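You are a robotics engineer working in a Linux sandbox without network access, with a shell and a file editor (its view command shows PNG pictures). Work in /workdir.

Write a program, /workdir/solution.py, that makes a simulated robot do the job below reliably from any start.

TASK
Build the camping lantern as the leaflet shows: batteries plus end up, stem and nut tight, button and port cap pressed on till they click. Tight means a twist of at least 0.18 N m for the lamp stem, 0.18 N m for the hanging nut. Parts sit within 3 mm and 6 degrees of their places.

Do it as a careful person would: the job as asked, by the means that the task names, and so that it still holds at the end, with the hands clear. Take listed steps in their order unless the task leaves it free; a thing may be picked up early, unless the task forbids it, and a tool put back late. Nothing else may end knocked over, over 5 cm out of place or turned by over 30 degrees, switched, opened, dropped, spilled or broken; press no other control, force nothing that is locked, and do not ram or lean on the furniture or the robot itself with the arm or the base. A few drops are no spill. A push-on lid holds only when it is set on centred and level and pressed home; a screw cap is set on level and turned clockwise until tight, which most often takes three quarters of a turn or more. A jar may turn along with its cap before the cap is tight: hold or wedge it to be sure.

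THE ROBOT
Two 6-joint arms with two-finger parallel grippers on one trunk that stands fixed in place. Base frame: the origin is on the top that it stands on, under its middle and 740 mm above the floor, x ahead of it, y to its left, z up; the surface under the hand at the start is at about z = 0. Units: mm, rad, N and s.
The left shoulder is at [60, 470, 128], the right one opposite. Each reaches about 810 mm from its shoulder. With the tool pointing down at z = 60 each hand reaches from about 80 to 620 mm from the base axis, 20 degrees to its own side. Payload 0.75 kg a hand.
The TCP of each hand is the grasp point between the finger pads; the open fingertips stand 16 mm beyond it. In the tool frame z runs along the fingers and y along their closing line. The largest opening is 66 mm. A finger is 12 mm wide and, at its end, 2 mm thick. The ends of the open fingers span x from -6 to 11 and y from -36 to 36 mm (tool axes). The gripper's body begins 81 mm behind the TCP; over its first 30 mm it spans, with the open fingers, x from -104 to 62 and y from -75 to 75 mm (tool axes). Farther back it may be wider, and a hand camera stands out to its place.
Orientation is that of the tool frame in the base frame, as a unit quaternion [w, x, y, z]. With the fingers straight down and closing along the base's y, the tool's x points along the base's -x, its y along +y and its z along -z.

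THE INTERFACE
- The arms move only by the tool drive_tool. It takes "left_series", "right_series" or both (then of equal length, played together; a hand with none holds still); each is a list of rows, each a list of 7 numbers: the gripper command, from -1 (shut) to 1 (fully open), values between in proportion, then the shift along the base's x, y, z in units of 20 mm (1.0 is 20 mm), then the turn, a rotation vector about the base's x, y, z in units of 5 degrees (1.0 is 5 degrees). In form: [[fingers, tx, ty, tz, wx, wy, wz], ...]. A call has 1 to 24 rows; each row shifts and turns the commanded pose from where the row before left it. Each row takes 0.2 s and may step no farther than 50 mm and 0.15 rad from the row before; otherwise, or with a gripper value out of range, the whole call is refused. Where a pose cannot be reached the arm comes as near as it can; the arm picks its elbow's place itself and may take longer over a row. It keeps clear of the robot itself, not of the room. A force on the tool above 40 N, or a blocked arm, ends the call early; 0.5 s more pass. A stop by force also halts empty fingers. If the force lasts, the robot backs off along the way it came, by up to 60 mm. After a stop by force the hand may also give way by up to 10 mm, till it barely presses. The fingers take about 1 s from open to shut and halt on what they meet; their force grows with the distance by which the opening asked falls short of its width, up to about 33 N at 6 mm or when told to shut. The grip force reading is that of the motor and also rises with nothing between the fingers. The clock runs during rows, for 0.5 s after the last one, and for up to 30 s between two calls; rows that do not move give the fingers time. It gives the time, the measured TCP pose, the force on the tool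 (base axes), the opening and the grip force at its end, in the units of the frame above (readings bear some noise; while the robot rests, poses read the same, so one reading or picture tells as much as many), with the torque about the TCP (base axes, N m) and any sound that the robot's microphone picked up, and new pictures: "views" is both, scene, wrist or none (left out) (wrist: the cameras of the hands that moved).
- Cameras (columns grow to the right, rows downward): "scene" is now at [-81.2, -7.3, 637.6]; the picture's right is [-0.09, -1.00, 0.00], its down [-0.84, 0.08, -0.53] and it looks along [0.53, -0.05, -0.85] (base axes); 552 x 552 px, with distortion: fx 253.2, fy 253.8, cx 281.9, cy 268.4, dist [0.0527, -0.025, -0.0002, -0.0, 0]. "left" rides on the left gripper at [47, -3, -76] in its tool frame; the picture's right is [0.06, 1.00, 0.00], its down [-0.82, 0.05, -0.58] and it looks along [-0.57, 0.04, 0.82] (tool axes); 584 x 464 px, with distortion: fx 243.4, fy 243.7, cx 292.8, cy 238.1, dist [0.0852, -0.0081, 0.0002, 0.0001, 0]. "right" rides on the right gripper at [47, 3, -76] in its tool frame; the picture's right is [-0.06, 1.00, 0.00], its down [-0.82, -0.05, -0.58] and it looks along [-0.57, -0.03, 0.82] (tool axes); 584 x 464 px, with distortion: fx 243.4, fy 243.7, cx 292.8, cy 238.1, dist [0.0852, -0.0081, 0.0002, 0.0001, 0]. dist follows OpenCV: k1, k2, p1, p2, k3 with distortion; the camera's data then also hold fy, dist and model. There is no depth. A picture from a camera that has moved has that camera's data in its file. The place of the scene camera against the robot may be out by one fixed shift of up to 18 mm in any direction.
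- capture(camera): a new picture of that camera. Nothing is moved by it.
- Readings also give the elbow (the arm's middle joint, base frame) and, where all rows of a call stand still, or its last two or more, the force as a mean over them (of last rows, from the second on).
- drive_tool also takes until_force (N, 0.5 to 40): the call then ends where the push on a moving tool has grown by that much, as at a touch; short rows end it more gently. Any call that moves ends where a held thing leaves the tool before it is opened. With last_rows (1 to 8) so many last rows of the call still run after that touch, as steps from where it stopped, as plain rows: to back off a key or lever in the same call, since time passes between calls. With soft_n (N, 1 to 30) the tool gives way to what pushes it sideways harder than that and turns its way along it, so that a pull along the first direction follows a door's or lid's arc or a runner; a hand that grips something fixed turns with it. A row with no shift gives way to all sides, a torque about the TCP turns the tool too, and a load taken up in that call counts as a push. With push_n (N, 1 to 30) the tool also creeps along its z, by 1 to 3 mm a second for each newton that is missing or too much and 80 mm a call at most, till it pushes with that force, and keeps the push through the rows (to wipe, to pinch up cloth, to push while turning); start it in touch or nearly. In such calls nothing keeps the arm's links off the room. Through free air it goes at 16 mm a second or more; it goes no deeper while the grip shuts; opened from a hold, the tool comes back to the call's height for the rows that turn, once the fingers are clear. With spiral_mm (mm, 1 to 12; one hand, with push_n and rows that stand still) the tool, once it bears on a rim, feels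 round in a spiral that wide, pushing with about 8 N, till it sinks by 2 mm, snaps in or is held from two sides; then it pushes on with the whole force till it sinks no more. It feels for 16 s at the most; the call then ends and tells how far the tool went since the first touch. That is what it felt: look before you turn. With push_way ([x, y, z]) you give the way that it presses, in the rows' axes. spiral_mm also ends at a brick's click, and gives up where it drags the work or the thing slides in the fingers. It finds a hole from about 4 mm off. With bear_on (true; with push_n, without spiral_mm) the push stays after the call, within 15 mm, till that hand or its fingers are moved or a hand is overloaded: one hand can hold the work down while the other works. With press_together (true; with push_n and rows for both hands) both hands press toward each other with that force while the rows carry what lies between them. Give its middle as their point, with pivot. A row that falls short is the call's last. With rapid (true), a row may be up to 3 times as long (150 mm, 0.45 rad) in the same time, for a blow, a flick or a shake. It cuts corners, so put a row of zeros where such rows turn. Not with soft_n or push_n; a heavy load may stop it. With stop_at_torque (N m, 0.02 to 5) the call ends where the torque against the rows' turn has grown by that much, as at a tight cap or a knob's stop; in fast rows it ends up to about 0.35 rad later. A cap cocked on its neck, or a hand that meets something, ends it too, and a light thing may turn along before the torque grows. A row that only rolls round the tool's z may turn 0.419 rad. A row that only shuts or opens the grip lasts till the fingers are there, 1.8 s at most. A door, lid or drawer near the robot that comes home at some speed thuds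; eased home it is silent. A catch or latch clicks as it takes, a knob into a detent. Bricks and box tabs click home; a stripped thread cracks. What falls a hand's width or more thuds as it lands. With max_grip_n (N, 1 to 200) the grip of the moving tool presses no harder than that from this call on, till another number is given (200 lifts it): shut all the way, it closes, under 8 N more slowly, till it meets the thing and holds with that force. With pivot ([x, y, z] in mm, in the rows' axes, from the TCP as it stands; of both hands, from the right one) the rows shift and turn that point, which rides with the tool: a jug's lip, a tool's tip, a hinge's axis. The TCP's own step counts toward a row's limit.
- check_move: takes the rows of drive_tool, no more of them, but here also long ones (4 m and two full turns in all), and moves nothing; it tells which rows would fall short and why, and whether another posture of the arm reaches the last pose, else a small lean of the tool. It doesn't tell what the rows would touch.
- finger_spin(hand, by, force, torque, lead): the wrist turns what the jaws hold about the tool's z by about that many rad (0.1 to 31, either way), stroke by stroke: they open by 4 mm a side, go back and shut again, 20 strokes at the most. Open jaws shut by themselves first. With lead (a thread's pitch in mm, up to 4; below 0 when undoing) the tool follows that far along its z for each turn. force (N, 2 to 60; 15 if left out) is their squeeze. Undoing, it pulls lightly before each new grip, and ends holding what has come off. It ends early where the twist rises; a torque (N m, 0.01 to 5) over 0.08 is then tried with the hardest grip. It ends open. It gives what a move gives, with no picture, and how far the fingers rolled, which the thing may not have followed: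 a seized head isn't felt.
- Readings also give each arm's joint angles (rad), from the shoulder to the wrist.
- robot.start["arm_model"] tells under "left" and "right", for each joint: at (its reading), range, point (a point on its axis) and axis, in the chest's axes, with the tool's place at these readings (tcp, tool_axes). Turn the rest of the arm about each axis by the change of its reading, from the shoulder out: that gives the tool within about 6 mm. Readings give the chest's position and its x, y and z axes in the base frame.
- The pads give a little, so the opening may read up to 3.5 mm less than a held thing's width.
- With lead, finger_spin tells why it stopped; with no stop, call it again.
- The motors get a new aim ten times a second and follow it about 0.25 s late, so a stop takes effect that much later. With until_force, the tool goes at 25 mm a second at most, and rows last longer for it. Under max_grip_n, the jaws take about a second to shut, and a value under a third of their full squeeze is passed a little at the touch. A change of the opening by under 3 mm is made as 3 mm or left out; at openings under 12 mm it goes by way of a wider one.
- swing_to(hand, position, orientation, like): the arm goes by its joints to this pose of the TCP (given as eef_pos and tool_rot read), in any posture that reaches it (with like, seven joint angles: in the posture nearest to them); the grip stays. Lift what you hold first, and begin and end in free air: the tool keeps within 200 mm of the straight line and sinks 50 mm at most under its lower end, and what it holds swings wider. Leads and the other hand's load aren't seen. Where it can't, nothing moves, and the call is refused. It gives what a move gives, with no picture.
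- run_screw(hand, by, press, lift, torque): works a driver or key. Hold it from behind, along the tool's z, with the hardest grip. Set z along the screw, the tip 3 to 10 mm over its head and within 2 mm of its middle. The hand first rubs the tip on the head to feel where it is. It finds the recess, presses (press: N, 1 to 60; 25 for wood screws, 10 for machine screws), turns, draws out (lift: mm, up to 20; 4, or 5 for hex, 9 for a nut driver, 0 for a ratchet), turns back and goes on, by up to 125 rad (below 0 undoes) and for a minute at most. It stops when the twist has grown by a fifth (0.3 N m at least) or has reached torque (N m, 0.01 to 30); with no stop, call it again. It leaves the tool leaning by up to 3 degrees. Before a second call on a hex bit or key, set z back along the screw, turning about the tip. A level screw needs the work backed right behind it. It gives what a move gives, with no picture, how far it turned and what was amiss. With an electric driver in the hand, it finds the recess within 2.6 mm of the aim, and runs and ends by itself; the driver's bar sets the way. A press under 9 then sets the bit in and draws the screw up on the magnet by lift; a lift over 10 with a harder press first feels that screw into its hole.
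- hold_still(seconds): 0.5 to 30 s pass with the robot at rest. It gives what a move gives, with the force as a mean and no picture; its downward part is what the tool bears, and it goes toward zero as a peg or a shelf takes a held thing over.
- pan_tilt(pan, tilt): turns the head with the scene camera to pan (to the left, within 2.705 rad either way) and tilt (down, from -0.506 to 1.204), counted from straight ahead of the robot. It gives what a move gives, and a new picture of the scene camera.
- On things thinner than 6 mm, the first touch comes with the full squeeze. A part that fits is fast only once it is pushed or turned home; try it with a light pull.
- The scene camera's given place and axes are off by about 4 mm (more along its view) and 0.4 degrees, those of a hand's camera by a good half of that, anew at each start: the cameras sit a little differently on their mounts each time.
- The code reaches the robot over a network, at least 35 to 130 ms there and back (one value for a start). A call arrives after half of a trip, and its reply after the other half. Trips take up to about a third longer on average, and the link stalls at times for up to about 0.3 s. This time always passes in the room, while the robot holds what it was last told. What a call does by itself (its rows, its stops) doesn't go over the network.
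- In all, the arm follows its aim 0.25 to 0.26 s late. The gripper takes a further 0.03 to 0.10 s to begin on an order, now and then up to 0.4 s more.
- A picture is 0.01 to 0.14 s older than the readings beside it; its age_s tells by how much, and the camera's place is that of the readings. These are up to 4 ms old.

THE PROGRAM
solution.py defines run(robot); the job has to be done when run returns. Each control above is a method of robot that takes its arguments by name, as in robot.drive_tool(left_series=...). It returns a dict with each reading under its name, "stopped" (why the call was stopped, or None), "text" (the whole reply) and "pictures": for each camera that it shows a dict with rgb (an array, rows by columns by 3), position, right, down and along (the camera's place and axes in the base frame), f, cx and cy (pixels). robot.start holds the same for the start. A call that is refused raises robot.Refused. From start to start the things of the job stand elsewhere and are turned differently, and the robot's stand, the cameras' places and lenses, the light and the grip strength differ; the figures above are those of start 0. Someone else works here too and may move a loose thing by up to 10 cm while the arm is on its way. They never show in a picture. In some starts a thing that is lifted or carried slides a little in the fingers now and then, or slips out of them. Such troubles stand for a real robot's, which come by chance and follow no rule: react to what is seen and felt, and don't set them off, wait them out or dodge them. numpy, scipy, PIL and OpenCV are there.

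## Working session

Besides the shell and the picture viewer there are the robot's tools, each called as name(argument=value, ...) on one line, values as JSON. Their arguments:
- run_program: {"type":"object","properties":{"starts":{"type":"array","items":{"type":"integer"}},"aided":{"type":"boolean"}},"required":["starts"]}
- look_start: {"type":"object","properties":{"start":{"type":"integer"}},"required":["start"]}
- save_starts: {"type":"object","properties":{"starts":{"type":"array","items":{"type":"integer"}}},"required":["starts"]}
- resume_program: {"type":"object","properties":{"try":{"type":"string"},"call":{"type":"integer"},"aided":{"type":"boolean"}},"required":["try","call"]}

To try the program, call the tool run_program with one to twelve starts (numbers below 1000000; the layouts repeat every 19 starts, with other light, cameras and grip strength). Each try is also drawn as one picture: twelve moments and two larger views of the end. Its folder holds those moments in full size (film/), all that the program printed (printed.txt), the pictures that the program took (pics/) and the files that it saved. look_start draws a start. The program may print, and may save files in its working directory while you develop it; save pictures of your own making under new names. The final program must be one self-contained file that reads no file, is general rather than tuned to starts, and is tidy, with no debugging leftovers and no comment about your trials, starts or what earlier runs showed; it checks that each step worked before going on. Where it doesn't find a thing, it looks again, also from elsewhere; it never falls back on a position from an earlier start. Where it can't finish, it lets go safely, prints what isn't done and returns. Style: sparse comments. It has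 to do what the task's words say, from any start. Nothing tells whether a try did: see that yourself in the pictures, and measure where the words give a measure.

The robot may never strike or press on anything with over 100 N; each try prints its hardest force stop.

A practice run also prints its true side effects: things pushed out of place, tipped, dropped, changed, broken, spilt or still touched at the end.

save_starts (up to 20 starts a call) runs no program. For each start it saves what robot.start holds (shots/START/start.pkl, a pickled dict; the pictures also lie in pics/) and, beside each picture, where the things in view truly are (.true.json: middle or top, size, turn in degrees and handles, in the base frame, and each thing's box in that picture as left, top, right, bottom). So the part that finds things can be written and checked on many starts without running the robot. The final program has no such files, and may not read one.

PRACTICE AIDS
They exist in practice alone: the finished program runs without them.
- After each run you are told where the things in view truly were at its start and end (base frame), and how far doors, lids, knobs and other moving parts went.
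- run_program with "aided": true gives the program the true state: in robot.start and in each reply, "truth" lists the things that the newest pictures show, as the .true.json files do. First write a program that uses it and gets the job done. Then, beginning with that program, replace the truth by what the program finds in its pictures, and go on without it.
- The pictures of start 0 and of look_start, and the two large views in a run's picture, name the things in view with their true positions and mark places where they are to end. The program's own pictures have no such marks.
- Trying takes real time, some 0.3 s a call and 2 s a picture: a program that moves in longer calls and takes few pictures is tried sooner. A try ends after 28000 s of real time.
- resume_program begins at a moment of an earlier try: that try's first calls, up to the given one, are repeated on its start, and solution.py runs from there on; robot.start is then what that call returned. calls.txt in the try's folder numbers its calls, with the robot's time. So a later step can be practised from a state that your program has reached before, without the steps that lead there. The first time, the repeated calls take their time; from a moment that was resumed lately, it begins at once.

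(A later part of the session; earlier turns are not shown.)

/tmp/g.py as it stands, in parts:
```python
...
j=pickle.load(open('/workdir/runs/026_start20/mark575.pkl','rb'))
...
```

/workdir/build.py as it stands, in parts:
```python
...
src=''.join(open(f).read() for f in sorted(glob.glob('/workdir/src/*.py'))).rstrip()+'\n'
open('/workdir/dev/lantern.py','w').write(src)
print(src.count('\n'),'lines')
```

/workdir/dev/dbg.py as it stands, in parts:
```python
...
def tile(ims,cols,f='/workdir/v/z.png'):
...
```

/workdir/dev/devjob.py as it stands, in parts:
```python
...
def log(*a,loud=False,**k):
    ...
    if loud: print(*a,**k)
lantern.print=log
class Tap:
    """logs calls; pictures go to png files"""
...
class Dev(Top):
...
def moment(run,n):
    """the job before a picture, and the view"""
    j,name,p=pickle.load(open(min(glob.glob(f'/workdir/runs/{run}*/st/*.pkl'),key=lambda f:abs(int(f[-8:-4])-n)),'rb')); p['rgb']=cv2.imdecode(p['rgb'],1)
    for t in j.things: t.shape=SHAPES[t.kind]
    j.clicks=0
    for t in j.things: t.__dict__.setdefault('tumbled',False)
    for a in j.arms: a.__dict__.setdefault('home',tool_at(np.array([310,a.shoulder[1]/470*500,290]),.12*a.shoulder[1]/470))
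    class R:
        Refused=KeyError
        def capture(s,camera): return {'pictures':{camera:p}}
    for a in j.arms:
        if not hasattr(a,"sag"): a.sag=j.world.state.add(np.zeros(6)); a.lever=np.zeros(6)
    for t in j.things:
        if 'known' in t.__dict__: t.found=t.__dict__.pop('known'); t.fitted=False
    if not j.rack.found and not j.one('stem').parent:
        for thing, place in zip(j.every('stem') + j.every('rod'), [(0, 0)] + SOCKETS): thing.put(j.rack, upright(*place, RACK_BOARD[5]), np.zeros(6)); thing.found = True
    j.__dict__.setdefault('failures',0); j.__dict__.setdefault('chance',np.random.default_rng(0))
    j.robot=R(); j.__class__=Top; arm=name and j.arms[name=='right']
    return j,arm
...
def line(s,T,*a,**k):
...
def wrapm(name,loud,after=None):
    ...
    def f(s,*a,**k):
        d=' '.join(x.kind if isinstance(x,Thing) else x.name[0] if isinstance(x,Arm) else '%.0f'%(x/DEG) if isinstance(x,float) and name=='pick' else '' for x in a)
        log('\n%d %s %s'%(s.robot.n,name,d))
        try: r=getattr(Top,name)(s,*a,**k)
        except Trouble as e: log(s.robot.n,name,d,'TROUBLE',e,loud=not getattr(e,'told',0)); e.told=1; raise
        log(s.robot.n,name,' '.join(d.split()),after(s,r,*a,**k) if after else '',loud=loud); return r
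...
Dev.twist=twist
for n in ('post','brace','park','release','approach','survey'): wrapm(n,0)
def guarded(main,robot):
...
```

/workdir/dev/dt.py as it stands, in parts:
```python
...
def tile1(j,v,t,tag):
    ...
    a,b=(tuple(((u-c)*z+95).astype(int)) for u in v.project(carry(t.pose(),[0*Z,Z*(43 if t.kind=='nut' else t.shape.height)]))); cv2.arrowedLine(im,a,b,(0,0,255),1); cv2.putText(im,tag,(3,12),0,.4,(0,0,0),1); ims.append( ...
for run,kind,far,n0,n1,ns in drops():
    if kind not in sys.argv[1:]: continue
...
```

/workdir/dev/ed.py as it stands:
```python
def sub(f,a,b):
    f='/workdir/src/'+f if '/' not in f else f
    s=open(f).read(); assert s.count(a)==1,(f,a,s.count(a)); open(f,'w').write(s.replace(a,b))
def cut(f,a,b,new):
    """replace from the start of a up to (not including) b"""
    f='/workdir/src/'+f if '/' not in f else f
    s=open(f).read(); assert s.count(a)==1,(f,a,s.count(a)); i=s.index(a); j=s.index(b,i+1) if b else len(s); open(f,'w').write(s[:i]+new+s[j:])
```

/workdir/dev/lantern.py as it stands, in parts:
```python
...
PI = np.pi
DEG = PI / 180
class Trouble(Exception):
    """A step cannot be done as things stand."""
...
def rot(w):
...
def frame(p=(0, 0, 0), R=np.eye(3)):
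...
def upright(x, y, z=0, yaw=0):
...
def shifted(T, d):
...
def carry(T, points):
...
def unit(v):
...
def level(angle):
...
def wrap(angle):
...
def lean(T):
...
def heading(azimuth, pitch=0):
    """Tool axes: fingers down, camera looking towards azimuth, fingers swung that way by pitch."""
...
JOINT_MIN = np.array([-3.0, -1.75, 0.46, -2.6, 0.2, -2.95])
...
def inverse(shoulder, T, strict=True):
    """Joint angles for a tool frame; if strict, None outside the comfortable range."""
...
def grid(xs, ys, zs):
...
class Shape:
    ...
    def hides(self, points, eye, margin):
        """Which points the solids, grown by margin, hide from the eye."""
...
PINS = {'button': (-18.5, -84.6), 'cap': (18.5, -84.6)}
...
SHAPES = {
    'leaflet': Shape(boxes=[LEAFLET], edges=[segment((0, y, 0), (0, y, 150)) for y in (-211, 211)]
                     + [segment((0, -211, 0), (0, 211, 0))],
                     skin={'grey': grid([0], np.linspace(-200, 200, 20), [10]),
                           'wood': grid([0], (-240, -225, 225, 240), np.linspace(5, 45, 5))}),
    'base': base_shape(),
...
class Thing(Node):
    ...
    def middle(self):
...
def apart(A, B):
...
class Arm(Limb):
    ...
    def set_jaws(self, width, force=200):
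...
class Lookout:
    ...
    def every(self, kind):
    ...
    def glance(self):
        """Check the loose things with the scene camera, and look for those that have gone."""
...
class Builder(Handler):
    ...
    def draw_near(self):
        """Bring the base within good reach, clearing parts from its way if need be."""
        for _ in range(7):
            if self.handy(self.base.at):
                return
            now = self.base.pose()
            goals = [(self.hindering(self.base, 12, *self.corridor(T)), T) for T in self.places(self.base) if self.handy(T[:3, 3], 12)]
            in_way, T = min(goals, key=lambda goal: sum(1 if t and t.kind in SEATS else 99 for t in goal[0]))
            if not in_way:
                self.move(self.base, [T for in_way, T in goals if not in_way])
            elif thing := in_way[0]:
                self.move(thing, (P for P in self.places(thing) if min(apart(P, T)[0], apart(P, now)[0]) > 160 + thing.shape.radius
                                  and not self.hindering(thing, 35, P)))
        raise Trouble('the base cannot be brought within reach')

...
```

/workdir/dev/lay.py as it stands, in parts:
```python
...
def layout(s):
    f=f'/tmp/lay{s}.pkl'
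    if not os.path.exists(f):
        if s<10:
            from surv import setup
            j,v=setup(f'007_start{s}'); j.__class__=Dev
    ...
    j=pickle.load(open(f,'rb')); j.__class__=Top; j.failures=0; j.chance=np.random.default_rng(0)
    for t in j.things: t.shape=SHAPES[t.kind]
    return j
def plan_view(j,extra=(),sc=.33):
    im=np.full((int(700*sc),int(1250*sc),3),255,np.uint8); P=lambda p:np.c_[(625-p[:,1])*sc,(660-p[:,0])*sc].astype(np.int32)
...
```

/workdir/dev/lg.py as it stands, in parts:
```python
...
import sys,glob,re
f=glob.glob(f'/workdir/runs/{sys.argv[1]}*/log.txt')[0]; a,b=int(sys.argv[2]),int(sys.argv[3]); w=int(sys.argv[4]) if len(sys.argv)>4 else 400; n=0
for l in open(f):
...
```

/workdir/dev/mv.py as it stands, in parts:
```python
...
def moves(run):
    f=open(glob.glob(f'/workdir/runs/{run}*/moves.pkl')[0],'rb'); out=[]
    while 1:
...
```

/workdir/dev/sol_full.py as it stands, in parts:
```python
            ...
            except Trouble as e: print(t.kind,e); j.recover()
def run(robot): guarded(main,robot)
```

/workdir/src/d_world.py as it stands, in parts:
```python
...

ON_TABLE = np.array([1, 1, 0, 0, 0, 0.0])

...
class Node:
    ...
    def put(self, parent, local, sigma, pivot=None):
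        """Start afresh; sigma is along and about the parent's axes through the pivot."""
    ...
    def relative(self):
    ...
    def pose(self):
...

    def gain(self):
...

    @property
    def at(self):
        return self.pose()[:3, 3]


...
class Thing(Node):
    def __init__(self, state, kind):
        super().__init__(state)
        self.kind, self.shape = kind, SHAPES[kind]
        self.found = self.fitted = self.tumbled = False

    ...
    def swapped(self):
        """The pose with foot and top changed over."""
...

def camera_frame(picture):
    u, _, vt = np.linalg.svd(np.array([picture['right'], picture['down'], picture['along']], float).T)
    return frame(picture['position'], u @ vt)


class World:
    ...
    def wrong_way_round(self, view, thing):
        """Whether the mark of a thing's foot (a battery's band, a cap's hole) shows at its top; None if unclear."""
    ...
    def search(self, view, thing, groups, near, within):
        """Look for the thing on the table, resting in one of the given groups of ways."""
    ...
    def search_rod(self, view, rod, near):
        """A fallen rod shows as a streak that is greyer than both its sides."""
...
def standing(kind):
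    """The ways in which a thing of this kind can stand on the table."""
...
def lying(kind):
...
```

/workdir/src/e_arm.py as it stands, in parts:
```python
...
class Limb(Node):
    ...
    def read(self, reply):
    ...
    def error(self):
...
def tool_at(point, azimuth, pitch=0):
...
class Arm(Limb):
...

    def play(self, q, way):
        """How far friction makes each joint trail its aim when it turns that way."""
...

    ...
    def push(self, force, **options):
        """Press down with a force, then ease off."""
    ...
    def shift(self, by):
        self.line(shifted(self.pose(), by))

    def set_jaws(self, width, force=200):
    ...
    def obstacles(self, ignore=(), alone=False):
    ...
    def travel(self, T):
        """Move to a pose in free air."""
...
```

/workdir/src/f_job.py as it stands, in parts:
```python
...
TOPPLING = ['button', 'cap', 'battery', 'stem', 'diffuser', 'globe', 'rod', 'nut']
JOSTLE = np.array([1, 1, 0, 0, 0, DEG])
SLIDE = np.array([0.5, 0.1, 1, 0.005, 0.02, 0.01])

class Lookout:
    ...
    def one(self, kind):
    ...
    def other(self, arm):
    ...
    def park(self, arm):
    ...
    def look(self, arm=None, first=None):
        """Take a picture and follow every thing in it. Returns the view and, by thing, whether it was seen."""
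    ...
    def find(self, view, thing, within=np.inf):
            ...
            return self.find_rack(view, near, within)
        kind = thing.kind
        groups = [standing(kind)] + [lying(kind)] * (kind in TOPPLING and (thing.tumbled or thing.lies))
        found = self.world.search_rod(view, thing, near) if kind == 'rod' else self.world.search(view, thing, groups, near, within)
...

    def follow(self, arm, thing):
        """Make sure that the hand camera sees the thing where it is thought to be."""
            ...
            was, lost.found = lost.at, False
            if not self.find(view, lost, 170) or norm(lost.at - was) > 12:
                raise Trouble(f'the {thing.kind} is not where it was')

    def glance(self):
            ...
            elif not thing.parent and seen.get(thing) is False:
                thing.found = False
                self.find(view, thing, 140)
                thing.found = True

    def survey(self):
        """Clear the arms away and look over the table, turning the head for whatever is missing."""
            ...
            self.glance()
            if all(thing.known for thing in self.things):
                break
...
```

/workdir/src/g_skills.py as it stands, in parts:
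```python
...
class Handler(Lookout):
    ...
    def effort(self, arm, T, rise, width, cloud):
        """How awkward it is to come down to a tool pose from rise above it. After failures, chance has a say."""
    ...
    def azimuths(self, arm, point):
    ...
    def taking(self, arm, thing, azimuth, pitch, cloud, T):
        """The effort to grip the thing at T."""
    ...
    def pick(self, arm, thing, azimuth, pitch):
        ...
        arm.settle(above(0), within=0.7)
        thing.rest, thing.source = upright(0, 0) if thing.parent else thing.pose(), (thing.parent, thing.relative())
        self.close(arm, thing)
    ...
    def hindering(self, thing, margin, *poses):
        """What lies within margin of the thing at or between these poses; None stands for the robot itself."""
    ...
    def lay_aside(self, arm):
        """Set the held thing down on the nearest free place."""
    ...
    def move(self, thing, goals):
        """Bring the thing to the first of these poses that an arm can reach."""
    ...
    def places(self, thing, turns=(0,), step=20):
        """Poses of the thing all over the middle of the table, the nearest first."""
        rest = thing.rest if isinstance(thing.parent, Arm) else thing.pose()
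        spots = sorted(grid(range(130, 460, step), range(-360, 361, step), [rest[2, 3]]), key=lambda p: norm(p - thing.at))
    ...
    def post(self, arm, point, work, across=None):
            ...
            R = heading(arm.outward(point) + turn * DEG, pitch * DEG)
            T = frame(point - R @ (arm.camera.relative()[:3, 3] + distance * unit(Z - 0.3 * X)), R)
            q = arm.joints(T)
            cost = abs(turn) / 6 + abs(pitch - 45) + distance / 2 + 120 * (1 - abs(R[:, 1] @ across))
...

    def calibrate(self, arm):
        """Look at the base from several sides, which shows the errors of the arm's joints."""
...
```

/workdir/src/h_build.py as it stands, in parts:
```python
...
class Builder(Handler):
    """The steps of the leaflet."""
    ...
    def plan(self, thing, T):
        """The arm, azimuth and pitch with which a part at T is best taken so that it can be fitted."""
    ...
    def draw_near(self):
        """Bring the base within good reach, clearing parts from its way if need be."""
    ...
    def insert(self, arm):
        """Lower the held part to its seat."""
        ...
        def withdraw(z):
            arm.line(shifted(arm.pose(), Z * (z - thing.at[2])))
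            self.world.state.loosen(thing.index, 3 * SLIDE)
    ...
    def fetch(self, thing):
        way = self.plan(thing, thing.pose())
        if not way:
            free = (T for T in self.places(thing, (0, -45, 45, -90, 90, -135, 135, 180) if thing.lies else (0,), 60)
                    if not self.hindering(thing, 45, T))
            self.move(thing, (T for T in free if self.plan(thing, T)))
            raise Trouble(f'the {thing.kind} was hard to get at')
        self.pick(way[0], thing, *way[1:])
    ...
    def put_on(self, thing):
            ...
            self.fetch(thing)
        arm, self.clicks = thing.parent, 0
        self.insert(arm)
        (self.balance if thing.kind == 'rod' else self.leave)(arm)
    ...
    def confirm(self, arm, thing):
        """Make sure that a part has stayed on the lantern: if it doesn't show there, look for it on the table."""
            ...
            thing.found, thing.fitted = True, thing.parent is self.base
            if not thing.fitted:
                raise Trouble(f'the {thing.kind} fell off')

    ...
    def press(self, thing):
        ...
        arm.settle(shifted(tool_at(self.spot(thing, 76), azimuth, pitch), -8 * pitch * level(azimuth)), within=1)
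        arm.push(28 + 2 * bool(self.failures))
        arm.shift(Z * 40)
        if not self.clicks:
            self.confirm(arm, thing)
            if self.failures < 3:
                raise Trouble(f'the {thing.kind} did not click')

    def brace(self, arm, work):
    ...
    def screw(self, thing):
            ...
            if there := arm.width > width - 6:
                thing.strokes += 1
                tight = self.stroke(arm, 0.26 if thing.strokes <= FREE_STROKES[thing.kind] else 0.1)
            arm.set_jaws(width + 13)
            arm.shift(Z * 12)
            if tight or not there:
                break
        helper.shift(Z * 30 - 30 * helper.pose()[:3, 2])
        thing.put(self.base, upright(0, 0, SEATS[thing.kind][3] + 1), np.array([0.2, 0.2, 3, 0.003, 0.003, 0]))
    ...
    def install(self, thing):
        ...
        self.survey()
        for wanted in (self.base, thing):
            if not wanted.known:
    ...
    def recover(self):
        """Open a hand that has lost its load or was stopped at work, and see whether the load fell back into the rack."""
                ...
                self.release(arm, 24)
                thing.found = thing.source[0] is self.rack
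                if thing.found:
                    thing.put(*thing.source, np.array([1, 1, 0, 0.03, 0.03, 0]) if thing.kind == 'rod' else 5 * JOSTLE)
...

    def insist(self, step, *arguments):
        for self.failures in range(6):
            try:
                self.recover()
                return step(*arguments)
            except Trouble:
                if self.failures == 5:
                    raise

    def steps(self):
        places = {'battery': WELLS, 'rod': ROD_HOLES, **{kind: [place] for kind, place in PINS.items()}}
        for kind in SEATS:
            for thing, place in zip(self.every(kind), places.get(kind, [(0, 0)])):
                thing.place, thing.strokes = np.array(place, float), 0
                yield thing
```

```bash
cd /workdir/dev; cat > /tmp/e.py <<'E'
import sys; sys.path.insert(0,'/workdir/dev')
from ed import *
cut('d_world.py',"    @property\n    def swapped(","\n\ndef camera_frame",'''    def swap_ends(self):
        self.put(None, self.pose() @ frame(Z * self.shape.height, rot(X * PI)), 3 * JOSTLE, self.middle)
''')
sub('d_world.py',"ON_TABLE = np.array([1, 1, 0, 0, 0, 0.0])","JOSTLE = np.array([1, 1, 0, 0, 0, DEG])")
sub('d_world.py',"self.kind, self.shape = kind, SHAPES[kind]","self.kind, self.shape, self.rest = kind, SHAPES[kind], np.eye(4)")
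sub('f_job.py',"JOSTLE = np.array([1, 1, 0, 0, 0, DEG])\n","")
cut('f_job.py',"        kind = thing.kind\n","    def follow(",'''        if thing.kind == 'rod':
            return view.camera is not self.scene and self.world.search_rod(view, thing, near)
        may_lie = thing.kind in TOPPLING and (thing.tumbled or thing.lies)
        found = self.world.search(view, thing, [standing(thing.kind)] + [lying(thing.kind)] * may_lie, near, within)
        thing.tumbled |= may_lie
        return found

''')
sub('f_job.py',"""            if not self.find(view, lost, 170) or norm(lost.at - was) > 12:
""","""            if not self.find(view, lost, 170) or norm(lost.at - was) > 12 or lost.tumbled:
""")
sub('f_job.py',"            if all(thing.known for thing in self.things):","            if all(thing.found or thing.kind == 'rod' for thing in self.things):")
sub('g_skills.py',"thing.rest, thing.source = upright(0, 0) if thing.parent else thing.pose(),","thing.rest, thing.source = np.eye(4) if thing.parent else thing.pose(),")
sub('g_skills.py',"rest = thing.rest if isinstance(thing.parent, Arm) else thing.pose()","rest = thing.rest if thing.parent else thing.pose()")
sub('g_skills.py',"            T = frame(point - R @ (arm.camera.relative()[:3, 3] + distance * unit(Z - 0.3 * X)), R)\n","            T = arm.facing(point, distance, R)\n")
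sub('e_arm.py',"    def play(",'''    def facing(self, point, distance, R):
        """The pose with these axes in which the camera sees the point between the fingers."""
        return frame(point - R @ (self.camera.relative()[:3, 3] + distance * unit(Z - 0.3 * X)), R)

    def play(''')
sub('g_skills.py',"    def calibrate(",'''    def hover(self, point, distance, along=np.zeros(3)):
        """A hand's view of the point, if possible a free one along the given direction."""
        best, chosen = np.inf, None
        for arm in self.arms:
            cloud = arm.obstacles(alone=True)
            for azimuth, pitch in itertools.product(self.azimuths(arm, point), (20, 0, 40, -20)):
                T = arm.facing(point, distance, heading(azimuth, pitch * DEG))
                cost = abs(pitch - 20) / 30 + 4 * abs(T[:3, 1] @ along)
                if cost < best and (cost := cost + self.effort(arm, T, 0, 66, cloud)) < best:
                    sight = [point + 10 * Z, carry(T, arm.camera.relative()[:3, 3])]
                    rays = [(t.shape, *carry(inv(t.pose()), sight)) for t in self.things if t.known]
                    if (cost := cost + 5 * any(shape.hides(p[None], eye, 8)[0] for shape, p, eye in rays)) < best:
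                        best, chosen = cost, (arm, T)
        if chosen:
            arm, T = chosen
            self.park(self.other(arm))
            arm.jaws = 1.0
            arm.travel(T)
            return self.look(arm)[0]

    def examine(self, thing):
        """Look closely at how a thing rests, and turn it on its side if it is upside down. False if it isn't there."""
        for _ in range(3):
            thing.found, axis = False, thing.pose()[:3, 2] * thing.lies
            view = self.hover(thing.middle, 125 + 1.3 * thing.shape.span, axis if thing.kind in PINS else np.cross(Z, axis))
            if not view or not self.find(view, thing, 60):
                return False
            wrong = self.world.wrong_way_round(view, thing)
            if wrong and not thing.lies:
                self.lay_over(thing)
            elif wrong is not None:
                if wrong:
                    thing.swap_ends()
                thing.tumbled = False
                return True
        raise Trouble(f'the ends of the {thing.kind} cannot be told apart')

    def hunt(self, thing):
        """Search with the hands' cameras, first where the thing was last seen and then all over the table."""
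        thing.tumbled, last = True, thing.middle * (1, 1, 0)
        if thing.found and self.examine(thing):
            return
        for spot in [last] + sorted(grid((120, 340, 560), (-450, -170, 170, 450), [0]), key=lambda p: norm(p - last)):
            view = self.hover(spot, 330)
            if view and self.find(view, thing) and self.examine(thing):
                return
        raise Trouble(f'the {thing.kind} is nowhere to be seen')

    def lay_over(self, thing):
        ways = [(self.taking(arm, thing, azimuth, 50 * DEG, arm.obstacles([thing], alone=True), thing.pose()), arm, azimuth)
                for arm in self.arms for azimuth in self.azimuths(arm, thing.at)]
        cost, arm, azimuth = min(ways, key=lambda way: way[0])
        if cost == np.inf:
            return self.move(thing, (T for T in self.places(thing, step=60) if not self.hindering(thing, 70, T)))
        thing.tumbled = False
        self.pick(arm, thing, azimuth, 50 * DEG)
        thing.rest, thing.tumbled = frame(Z * thing.shape.radius, heading(azimuth, -40 * DEG) @ thing.relative()[:3, :3]), True
        self.lay_aside(arm)

    def calibrate(''')
cut('h_build.py',"        way = self.plan(thing, thing.pose())\n","            free = (T for","""        way = self.plan(thing, thing.pose())
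        if not way and thing.lies and thing.kind in ('diffuser', 'globe', 'rod'):
            thing.swap_ends()
            way = self.plan(thing, thing.pose())
        if not way:
""")
sub('h_build.py',"""        if not self.clicks:
            self.confirm(arm, thing)
            if self.failures < 3:
                raise Trouble(f'the {thing.kind} did not click')
""","""        thing.strokes += 1
        if not self.clicks:
            self.confirm(arm, thing)
            if thing.strokes < 3:
                raise Trouble(f'the {thing.kind} did not click')
            print(f'The {thing.kind} was pressed three times, but no click was heard.')
""")
sub('h_build.py',"arm.push(28 + 2 * bool(self.failures))","arm.push(30 if thing.strokes else 28)")
sub('h_build.py',"        arm, self.clicks = thing.parent, 0\n","        arm, self.clicks, thing.strokes = thing.parent, 0, 0\n")
sub('h_build.py',"thing.place, thing.strokes = np.array(place, float), 0","thing.place = np.array(place, float)")
sub('h_build.py',"""            thing.found = False
            self.survey()
            thing.found, thing.fitted = True, thing.parent is self.base
""","""            thing.found, thing.tumbled = False, True
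            self.survey()
            thing.found, thing.fitted = True, thing.parent is self.base
""")
cut('h_build.py',"        for wanted in (self.base, thing):","        if not thing.fitted:\n            self.put_on","""        thing.tumbled |= self.failures >= 3
        for wanted in [self.base] + [self.rack] * (thing.parent is self.rack) + [thing]:
            if not wanted.found or wanted.tumbled and not wanted.parent:
                self.hunt(wanted)
        if not self.one('battery').fitted and thing.parent not in self.arms:
            self.draw_near()
""")
sub('h_build.py',"                thing.found = thing.source[0] is self.rack\n","                thing.found, thing.tumbled = thing.source[0] is self.rack, True\n")
cut('h_build.py',"    def insist(","    def steps(",'''    def insist(self, step, *arguments):
        for attempt in itertools.count():
            self.failures = min(attempt, 4)
            try:
                self.recover()
                return step(*arguments)
            except Trouble:
                if attempt == 8:
                    raise

    def withdraw(self):
        for arm in self.arms:
            if arm.load:
                self.lay_aside(arm)
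        for arm in sorted(self.arms, key=lambda arm: -arm.at[2]):
            self.park(arm)

''')
open('/workdir/src/i_run.py','w').write('''

def run(robot):
    builder = Builder(robot)
    parts = list(builder.steps())
    try:
        builder.insist(builder.wake)
        for arm in builder.arms:
            builder.insist(builder.calibrate, arm)
        while parts:
            builder.insist(builder.install, parts[0])
            parts.pop(0)
    except Trouble as trouble:
        print(f"Stopped because {trouble}. Not done: {', '.join(part.kind for part in parts)}.")
    try:
        builder.insist(builder.withdraw)
    except Trouble as trouble:
        print(f'The hands could not be cleared away: {trouble}.')
''')
sub('/workdir/dev/lay.py',"    for t in j.things: t.shape=SHAPES[t.kind]\n    return j\n","    for t in j.things: t.shape=SHAPES[t.kind]; t.tumbled=False; t.rest=np.eye(4)\n    for a in j.arms: a.home=tool_at(np.array([310,a.shoulder[1]/470*500,290]),.12*a.shoulder[1]/470)\n    return j\n")
E
python /tmp/e.py; cd ..; python build.py; cd dev; (OMP_NUM_THREADS=1 python g.py 0 1 2 3 4 5 6 7 8 9 > /tmp/g1.txt 2>&1 &) ; OMP_NUM_THREADS=1 python g.py 10 11 12 13 14 15 16 17 18; sleep 20; cat /tmp/g1.txt; cat surv.py
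```

```text
1862 lines
10 basR0>[250 -40] (1s) but:l0 cap:r-20 bat:l40 bat:l0 bat:r0 bat:l-20 cov:l10 ste:l10 sea:r50 dif:l30 glo:r20 rod:l30 rod:l-20 rod:l10 rod:l40 ref:r0 hoo:r10 nutR0>[ 250 -300] nut:r0 14
11 basL0>[250  40] (1s) but:l10 cap:r0 bat:l0 bat:l0 bat:l0 bat:l-10 cov:l0 ste:l-10 sea:r50 dif:l20 glo:r40 rod:l10 rod:l0 rod:l10 rod:l0 ref:r20 hoo:r30 nut:r-30 15
13 seaR0>[ 270 -240] basR20>[250 -40] (1s) but:r0 cap:r10 bat:l0 bat:l10 bat:l0 bat:l20 cov:l10 ste:l20 sea:r50 dif:l30 glo:r20 rod:l40 rod:l30 rod:l-20 rod:l10 ref:r0 hoo:r10 nut:r-30 13
14 basR10>[190 -40] (1s) but:r0 cap:r10 bat:r0 bat:r0 bat:l0 bat:l-10 cov:l10 ste:l20 sea:l50 dif:l30 glo:r20 rod:l20 rod:l10 rod:l10 rod:l20 ref:r0 hoo:r10 nut:r-30 15
15 batL0>[130 200] basL10>[230 -40] (2s) but:r0 cap:r0 bat:l0 bat:l10 bat:r0 bat:l20 cov:l10 ste:l20 sea:r50 dif:r30 glo:r20 rod:l30 rod:l30 rod:l-20 rod:l-20 ref:r0 hoo:r10 nut:r-10 15
16 basL0>[250  40] (1s) but:l10 cap:r0 bat:l0 bat:l-20 bat:l0 bat:l-20 cov:l0 ste:l0 sea:r50 dif:l-20 glo:r40 rod:l10 rod:l0 rod:l10 rod:l0 ref:r20 hoo:r30 nut:r-10 13
17 difR0>[ 130 -180] nutR0>[ 190 -220] basR0>[250 -40] (3s) but:r0 cap:r0 bat:l20 bat:l0 bat:l20 bat:l0 cov:l10 ste:l20 sea:r50 dif:r20 glo:r20 rod:l30 rod:l-20 rod:l10 rod:l40 ref:r0 hoo:r20 nut:r-30 14
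18 basR10>[250 -40] (0s) but:r30 cap:r20 bat:r0 bat:l0 bat:l0 bat:l20 cov:l10 ste:l20 sea:r50 dif:l30 glo:r20 rod:l30 rod:l10 rod:l10 rod:l40 ref:r10 hoo:r10 nutR50>[ 430 -120] nut:r-30 11
from dbg import *
class Replay:
    def __init__(s,log): s.log=log; s.start=log[0][2]; s.i=0
    def __getattr__(s,n):
        def f(**k):
            s.i+=1; assert s.log[s.i][0]==n,(n,s.log[s.i][0]); return s.log[s.i][2]
        return f
def setup(run):
    log=loadlog(run); r=Replay(log); j=Lookout(r)
    r.i=[n for n,_,_ in log].index('pan_tilt')-1
    j.turn_head(0); return j,j.picture()
```

```bash
cd /workdir/dev; sleep 45; cat /tmp/g1.txt; cat > first.py <<'E'
"""the first survey picture of stored runs: what is found, against the earlier result"""
from devjob import *
for d in sorted(glob.glob('/workdir/runs/03[568]*')):
    run=os.path.basename(d); fs=sorted(glob.glob(d+'/st/*.pkl'))
    if len(fs)<3: continue
    key=run[:-1]+'['+run[-1]+']/../'+run+'/st/..'
    import devjob
    g=glob.glob; glob.glob=lambda p:fs
    j,arm=moment(run,0); old,_=moment(run,int(fs[1][-8:-4])); glob.glob=g
    j.one('nut').tumbled=True; t0=time.time(); j.glance(); out=[]
    for t in j.things:
        c=[o for o in old.every(t.kind) if o.known]
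        if not t.known: out.append('no '+t.kind+('' if len(c)==len(old.every(t.kind)) else '(as before)'))
        elif c:
            o=min(c,key=lambda o:norm(o.middle-t.middle)); a=apart(o.pose(),t.pose())[1] if t.kind in('base','rack','nut','leaflet') else 0
            if norm(o.middle-t.middle)>5 or a>.15: out.append('%s %.0f %.0f lean %.0f'%(t.kind,norm(o.middle-t.middle),a/DEG,lean(t.pose())/DEG))
    print(run,'%.0fs'%(time.time()-t0),*out,end=' | ')
E
python first.py
```

```text
0 basR0>[250 -40] (1s) but:r-20 cap:r0 bat:l10 bat:r10 bat:l10 bat:l-10 cov:l10 ste:l20 sea:r50 dif:r30 glo:r20 rod:l30 rod:l-20 rod:l10 rod:l40 ref:r0 hoo:r10 nut:r-30 12
1 (0s) but:l20 cap:r0 bat:l-10 bat:r0 bat:l0 bat:l0 cov:l0 ste:l20 sea:r50 dif:l20 glo:r30 rod:l10 rod:l10 rod:l0 rod:l20 ref:r10 hoo:r20 nut:r-30 12
2 batL0>[150 160] basR0>[250 -40] (3s) but:l0 cap:r-20 bat:l10 bat:l0 bat:l0 bat:l-20 cov:l10 ste:l20 sea:r50 dif:l30 glo:r20 rod:l30 rod:l-20 rod:l10 rod:l40 ref:r-10 hoo:r10 nutR0>[ 250 -240] nut:r-30 15
3 batR0>[ 130 -180] batL0>[290 180] basR10>[210  20] (4s) but:r0 cap:r0 bat:r0 bat:r10 bat:l0 bat:l-10 cov:l0 ste:l0 sea:r50 dif:l20 glo:r30 rod:l10 rod:l0 rod:l10 rod:l0 ref:r-20 hoo:r20 nut:r-30 16
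4 (0s) but:r0 cap:r0 bat:l10 bat:l0 bat:r0 bat:l-20 cov:l10 ste:l20 sea:r50 dif:l30 glo:r30 rod:l20 rod:l-20 rod:l10 rod:l30 ref:r10 hoo:r10 nut:r-30 12
5 butR0>[ 230 -140] basL20>[250  40] (2s) but:r0 cap:r0 bat:l0 bat:l0 bat:r10 bat:l30 cov:l0 ste:l10 sea:r50 dif:l20 glo:r40 rod:l10 rod:l0 rod:l10 rod:l0 ref:r20 hoo:r30 nut:r-10 13
6 basR0>[250 -40] (1s) but:l10 cap:r0 bat:l0 bat:l0 bat:l10 bat:l-10 cov:l10 ste:l20 sea:r50 dif:l30 glo:r20 rod:l10 rod:l30 rod:l30 rod:l10 ref:r-10 hoo:r10 nut:r0 12
7 batL0>[230 140] seaR0>[ 130 -200] basR0>[250 -40] (3s) but:r0 cap:r0 bat:l0 bat:l0 bat:r20 bat:l0 cov:l10 ste:l20 sea:r50 dif:l30 glo:r20 rod:l10 rod:l30 rod:l30 rod:l30 ref:r-10 hoo:r10 nut:r0 14
8 (0s) but:r0 capR-30>[ 370 -120] cap:r0 bat:l0 bat:l20 bat:l0 bat:r40 cov:l10 ste:l20 sea:r50 dif:l30 glo:r30 rod:l10 rod:l-20 rod:l30 rod:l40 ref:r0 hoo:r10 nutR0>[ 130 -240] nut:r0 18
9 basR10>[250 -40] (1s) but:r0 cap:r0 bat:l10 bat:l0 bat:l10 bat:l-10 cov:l10 ste:l20 sea:r50 dif:l30 glo:r20 rod:l30 rod:l10 rod:l10 rod:l40 ref:r10 hoo:r10 nut:l-30 15
035_start13 6s | 036_start0 6s nut 3 38 lean 90 | 036_start12 5s | 036_start13 6s | 036_start18 6s nut 3 173 lean 90 | 036_start2 6s | 036_start4 6s | 036_start7 6s | 036_start8 6s | 038_start100 6s | 038_start101 6s | 038_start102 5s | 038_start103 5s | 038_start19 6s | 038_start22 5s | 038_start24 5s | 038_start27 6s | 038_start28 5s | 038_start31 6s | 038_start32 6s nut 2 165 lean 90 | 038_start36 5s nut 2 169 lean 90 | 
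```

```bash
cd /workdir/dev; python - <<'E'
from ed import *
sub('e_arm.py',"""        self.line(shifted(self.pose(), by))
""",'''        """Move by a vector, leaning the tool outward if the reach demands it."""
        T, bend = shifted(self.pose(), by), min(self.q[2] + self.error[2], JOINT_MIN[2]) - 0.03
        leaning = (frame(T[:3, 3], rot(level(self.q[0] - PI / 2) * a) @ T[:3, :3]) for a in np.arange(0, 0.4, 0.02))
        self.line(next((P for P in leaning if inverse(self.shoulder, P, False)[2] > bend), T))
''')
sub('h_build.py',"arm.line(shifted(arm.pose(), Z * (z - thing.at[2])))","arm.shift(Z * (z - thing.at[2]))")
sub('/workdir/dev/devjob.py',"glob.glob(f'/workdir/runs/{run}*/st/*.pkl')","glob.glob(f'/workdir/runs/{run}/st/*.pkl')")
sub('/workdir/dev/lg.py',"{sys.argv[1]}*/log","{sys.argv[1]}/log")
sub('/workdir/dev/mv.py',"{run}*/moves","{run}/moves")
E
cd ..; python build.py; cd dev; cat > /tmp/r.py <<'E'
import sys,os; sys.path.insert(0,'/workdir/dev')
from drops import *
exec(open('/workdir/dev/dt.py').read().split('for run,')[0])
for d in sorted(glob.glob('/workdir/runs/0[23]*')):
    run=os.path.basename(d)
    if not os.path.exists(d+'/log.txt') or not os.path.exists(d+'/st'): continue
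    m=re.search(r'(\d+) pick . nut.*?(\d+) look [lr]',open(d+'/log.txt').read(),re.S)
    if not m: continue
    j,arm=moment(run,int(m[2])); t=j.one('nut'); y=t.yaw; t.found=False; t.tumbled=True; v,_=j.look(arm); ok=j.find(v,t,60)
    print(run,ok,'%.2f'%t.score,round(wrap(t.yaw-y)/DEG),end=' | '); tile1(j,v,t,run)
tile(ims,8)
E
python /tmp/r.py; du -sh ../runs; df -h /workdir | tail -1
```

```text
1865 lines
034_start20 True 1.16 -1 | 036_start4 True 1.09 52 | 038_start100 True 1.15 180 | 038_start101 True 1.10 0 | 038_start102 True 1.06 -180 | 038_start103 True 1.13 -2 | 038_start36 True 1.12 -2 | 4.8G	../runs
/dev/vda        252G  6.4G   75G   8% /
```

View /workdir/v/z.png

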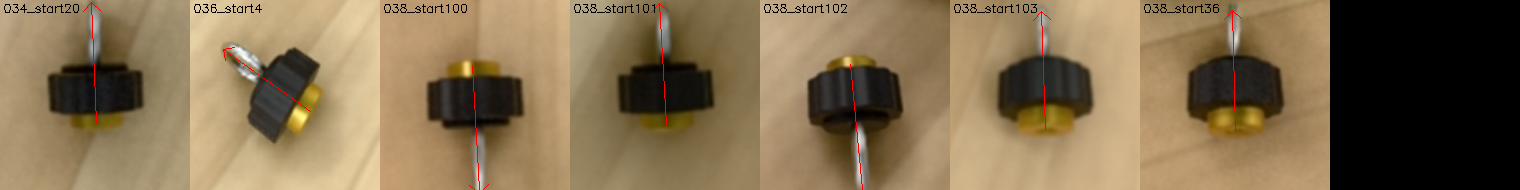

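```bash
cd /workdir/dev; python - <<'E'
from ed import *
sub('h_build.py',"            elif thing := in_way[0]:\n","            elif thing := in_way[0]:\n                if thing.tumbled:\n                    self.hunt(thing)\n")
sub('/workdir/dev/devjob.py',"for n in ('post',","wrapm('hunt',0,lambda s,r,t:'%s lean %.0f yaw %.0f'%(t.middle.round(),lean(t.pose())/DEG,t.yaw/DEG))\nfor n in ('lay_over','lay_aside'): wrapm(n,1)\nfor n in ('post',")
sub('/workdir/dev/devjob.py',"lantern.print=log\n","lantern.print=lambda *a:log(*a,loud=len(a)==1)\n")
sub('/workdir/dev/devjob.py',"log(s.robot.n,name,d,'TROUBLE',e,","log(s.robot.n,name,d,'TROUBLE',str(e)[:75],")
E
cd ..; python build.py; cat > dev/sol_full.py <<'E'
import sys; sys.path.insert(0,'/workdir/dev')
from devjob import *
import re
ST=int(re.search(r'start(\d+)',os.getcwd())[1])
DROPS={104:['button','battery','rod'],105:['cap','battery','diffuser'],106:['battery','globe','nut'],107:['button','battery','stem','rod']}.get(ST,[])
_fetch=Dev.fetch
def fetch(j,t):
    _fetch(j,t)
    if t.kind in DROPS:
        DROPS.remove(t.kind); arm=t.parent; log(j.robot.n,'TEST DROP',t.kind,loud=True)
        if t.kind!='battery': arm.shift(Z*40); arm.shift(30*level(arm.q[0]+2.2))
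        w,arm.jaws=arm.held_width,min((arm.width+5)/33-1,1); arm.shift(Z*15+20*level(arm.q[0]+2.2)*(t.kind!='battery')); arm.set_jaws(66); arm.shift(Z*20); arm.held_width=0; raise Trouble('test drop')
Dev.fetch=fetch
def main(j):
    lantern.Builder=lambda robot:j
    lantern.run(j.robot); log('END',j.robot.n,loud=True)
def run(robot): guarded(main,robot)
E
cp dev/sol_full.py solution.py; python -m pyflakes dev/lantern.py 2>&1 | head
```

```text
1867 lines
python3.13: No module named pyflakes
```

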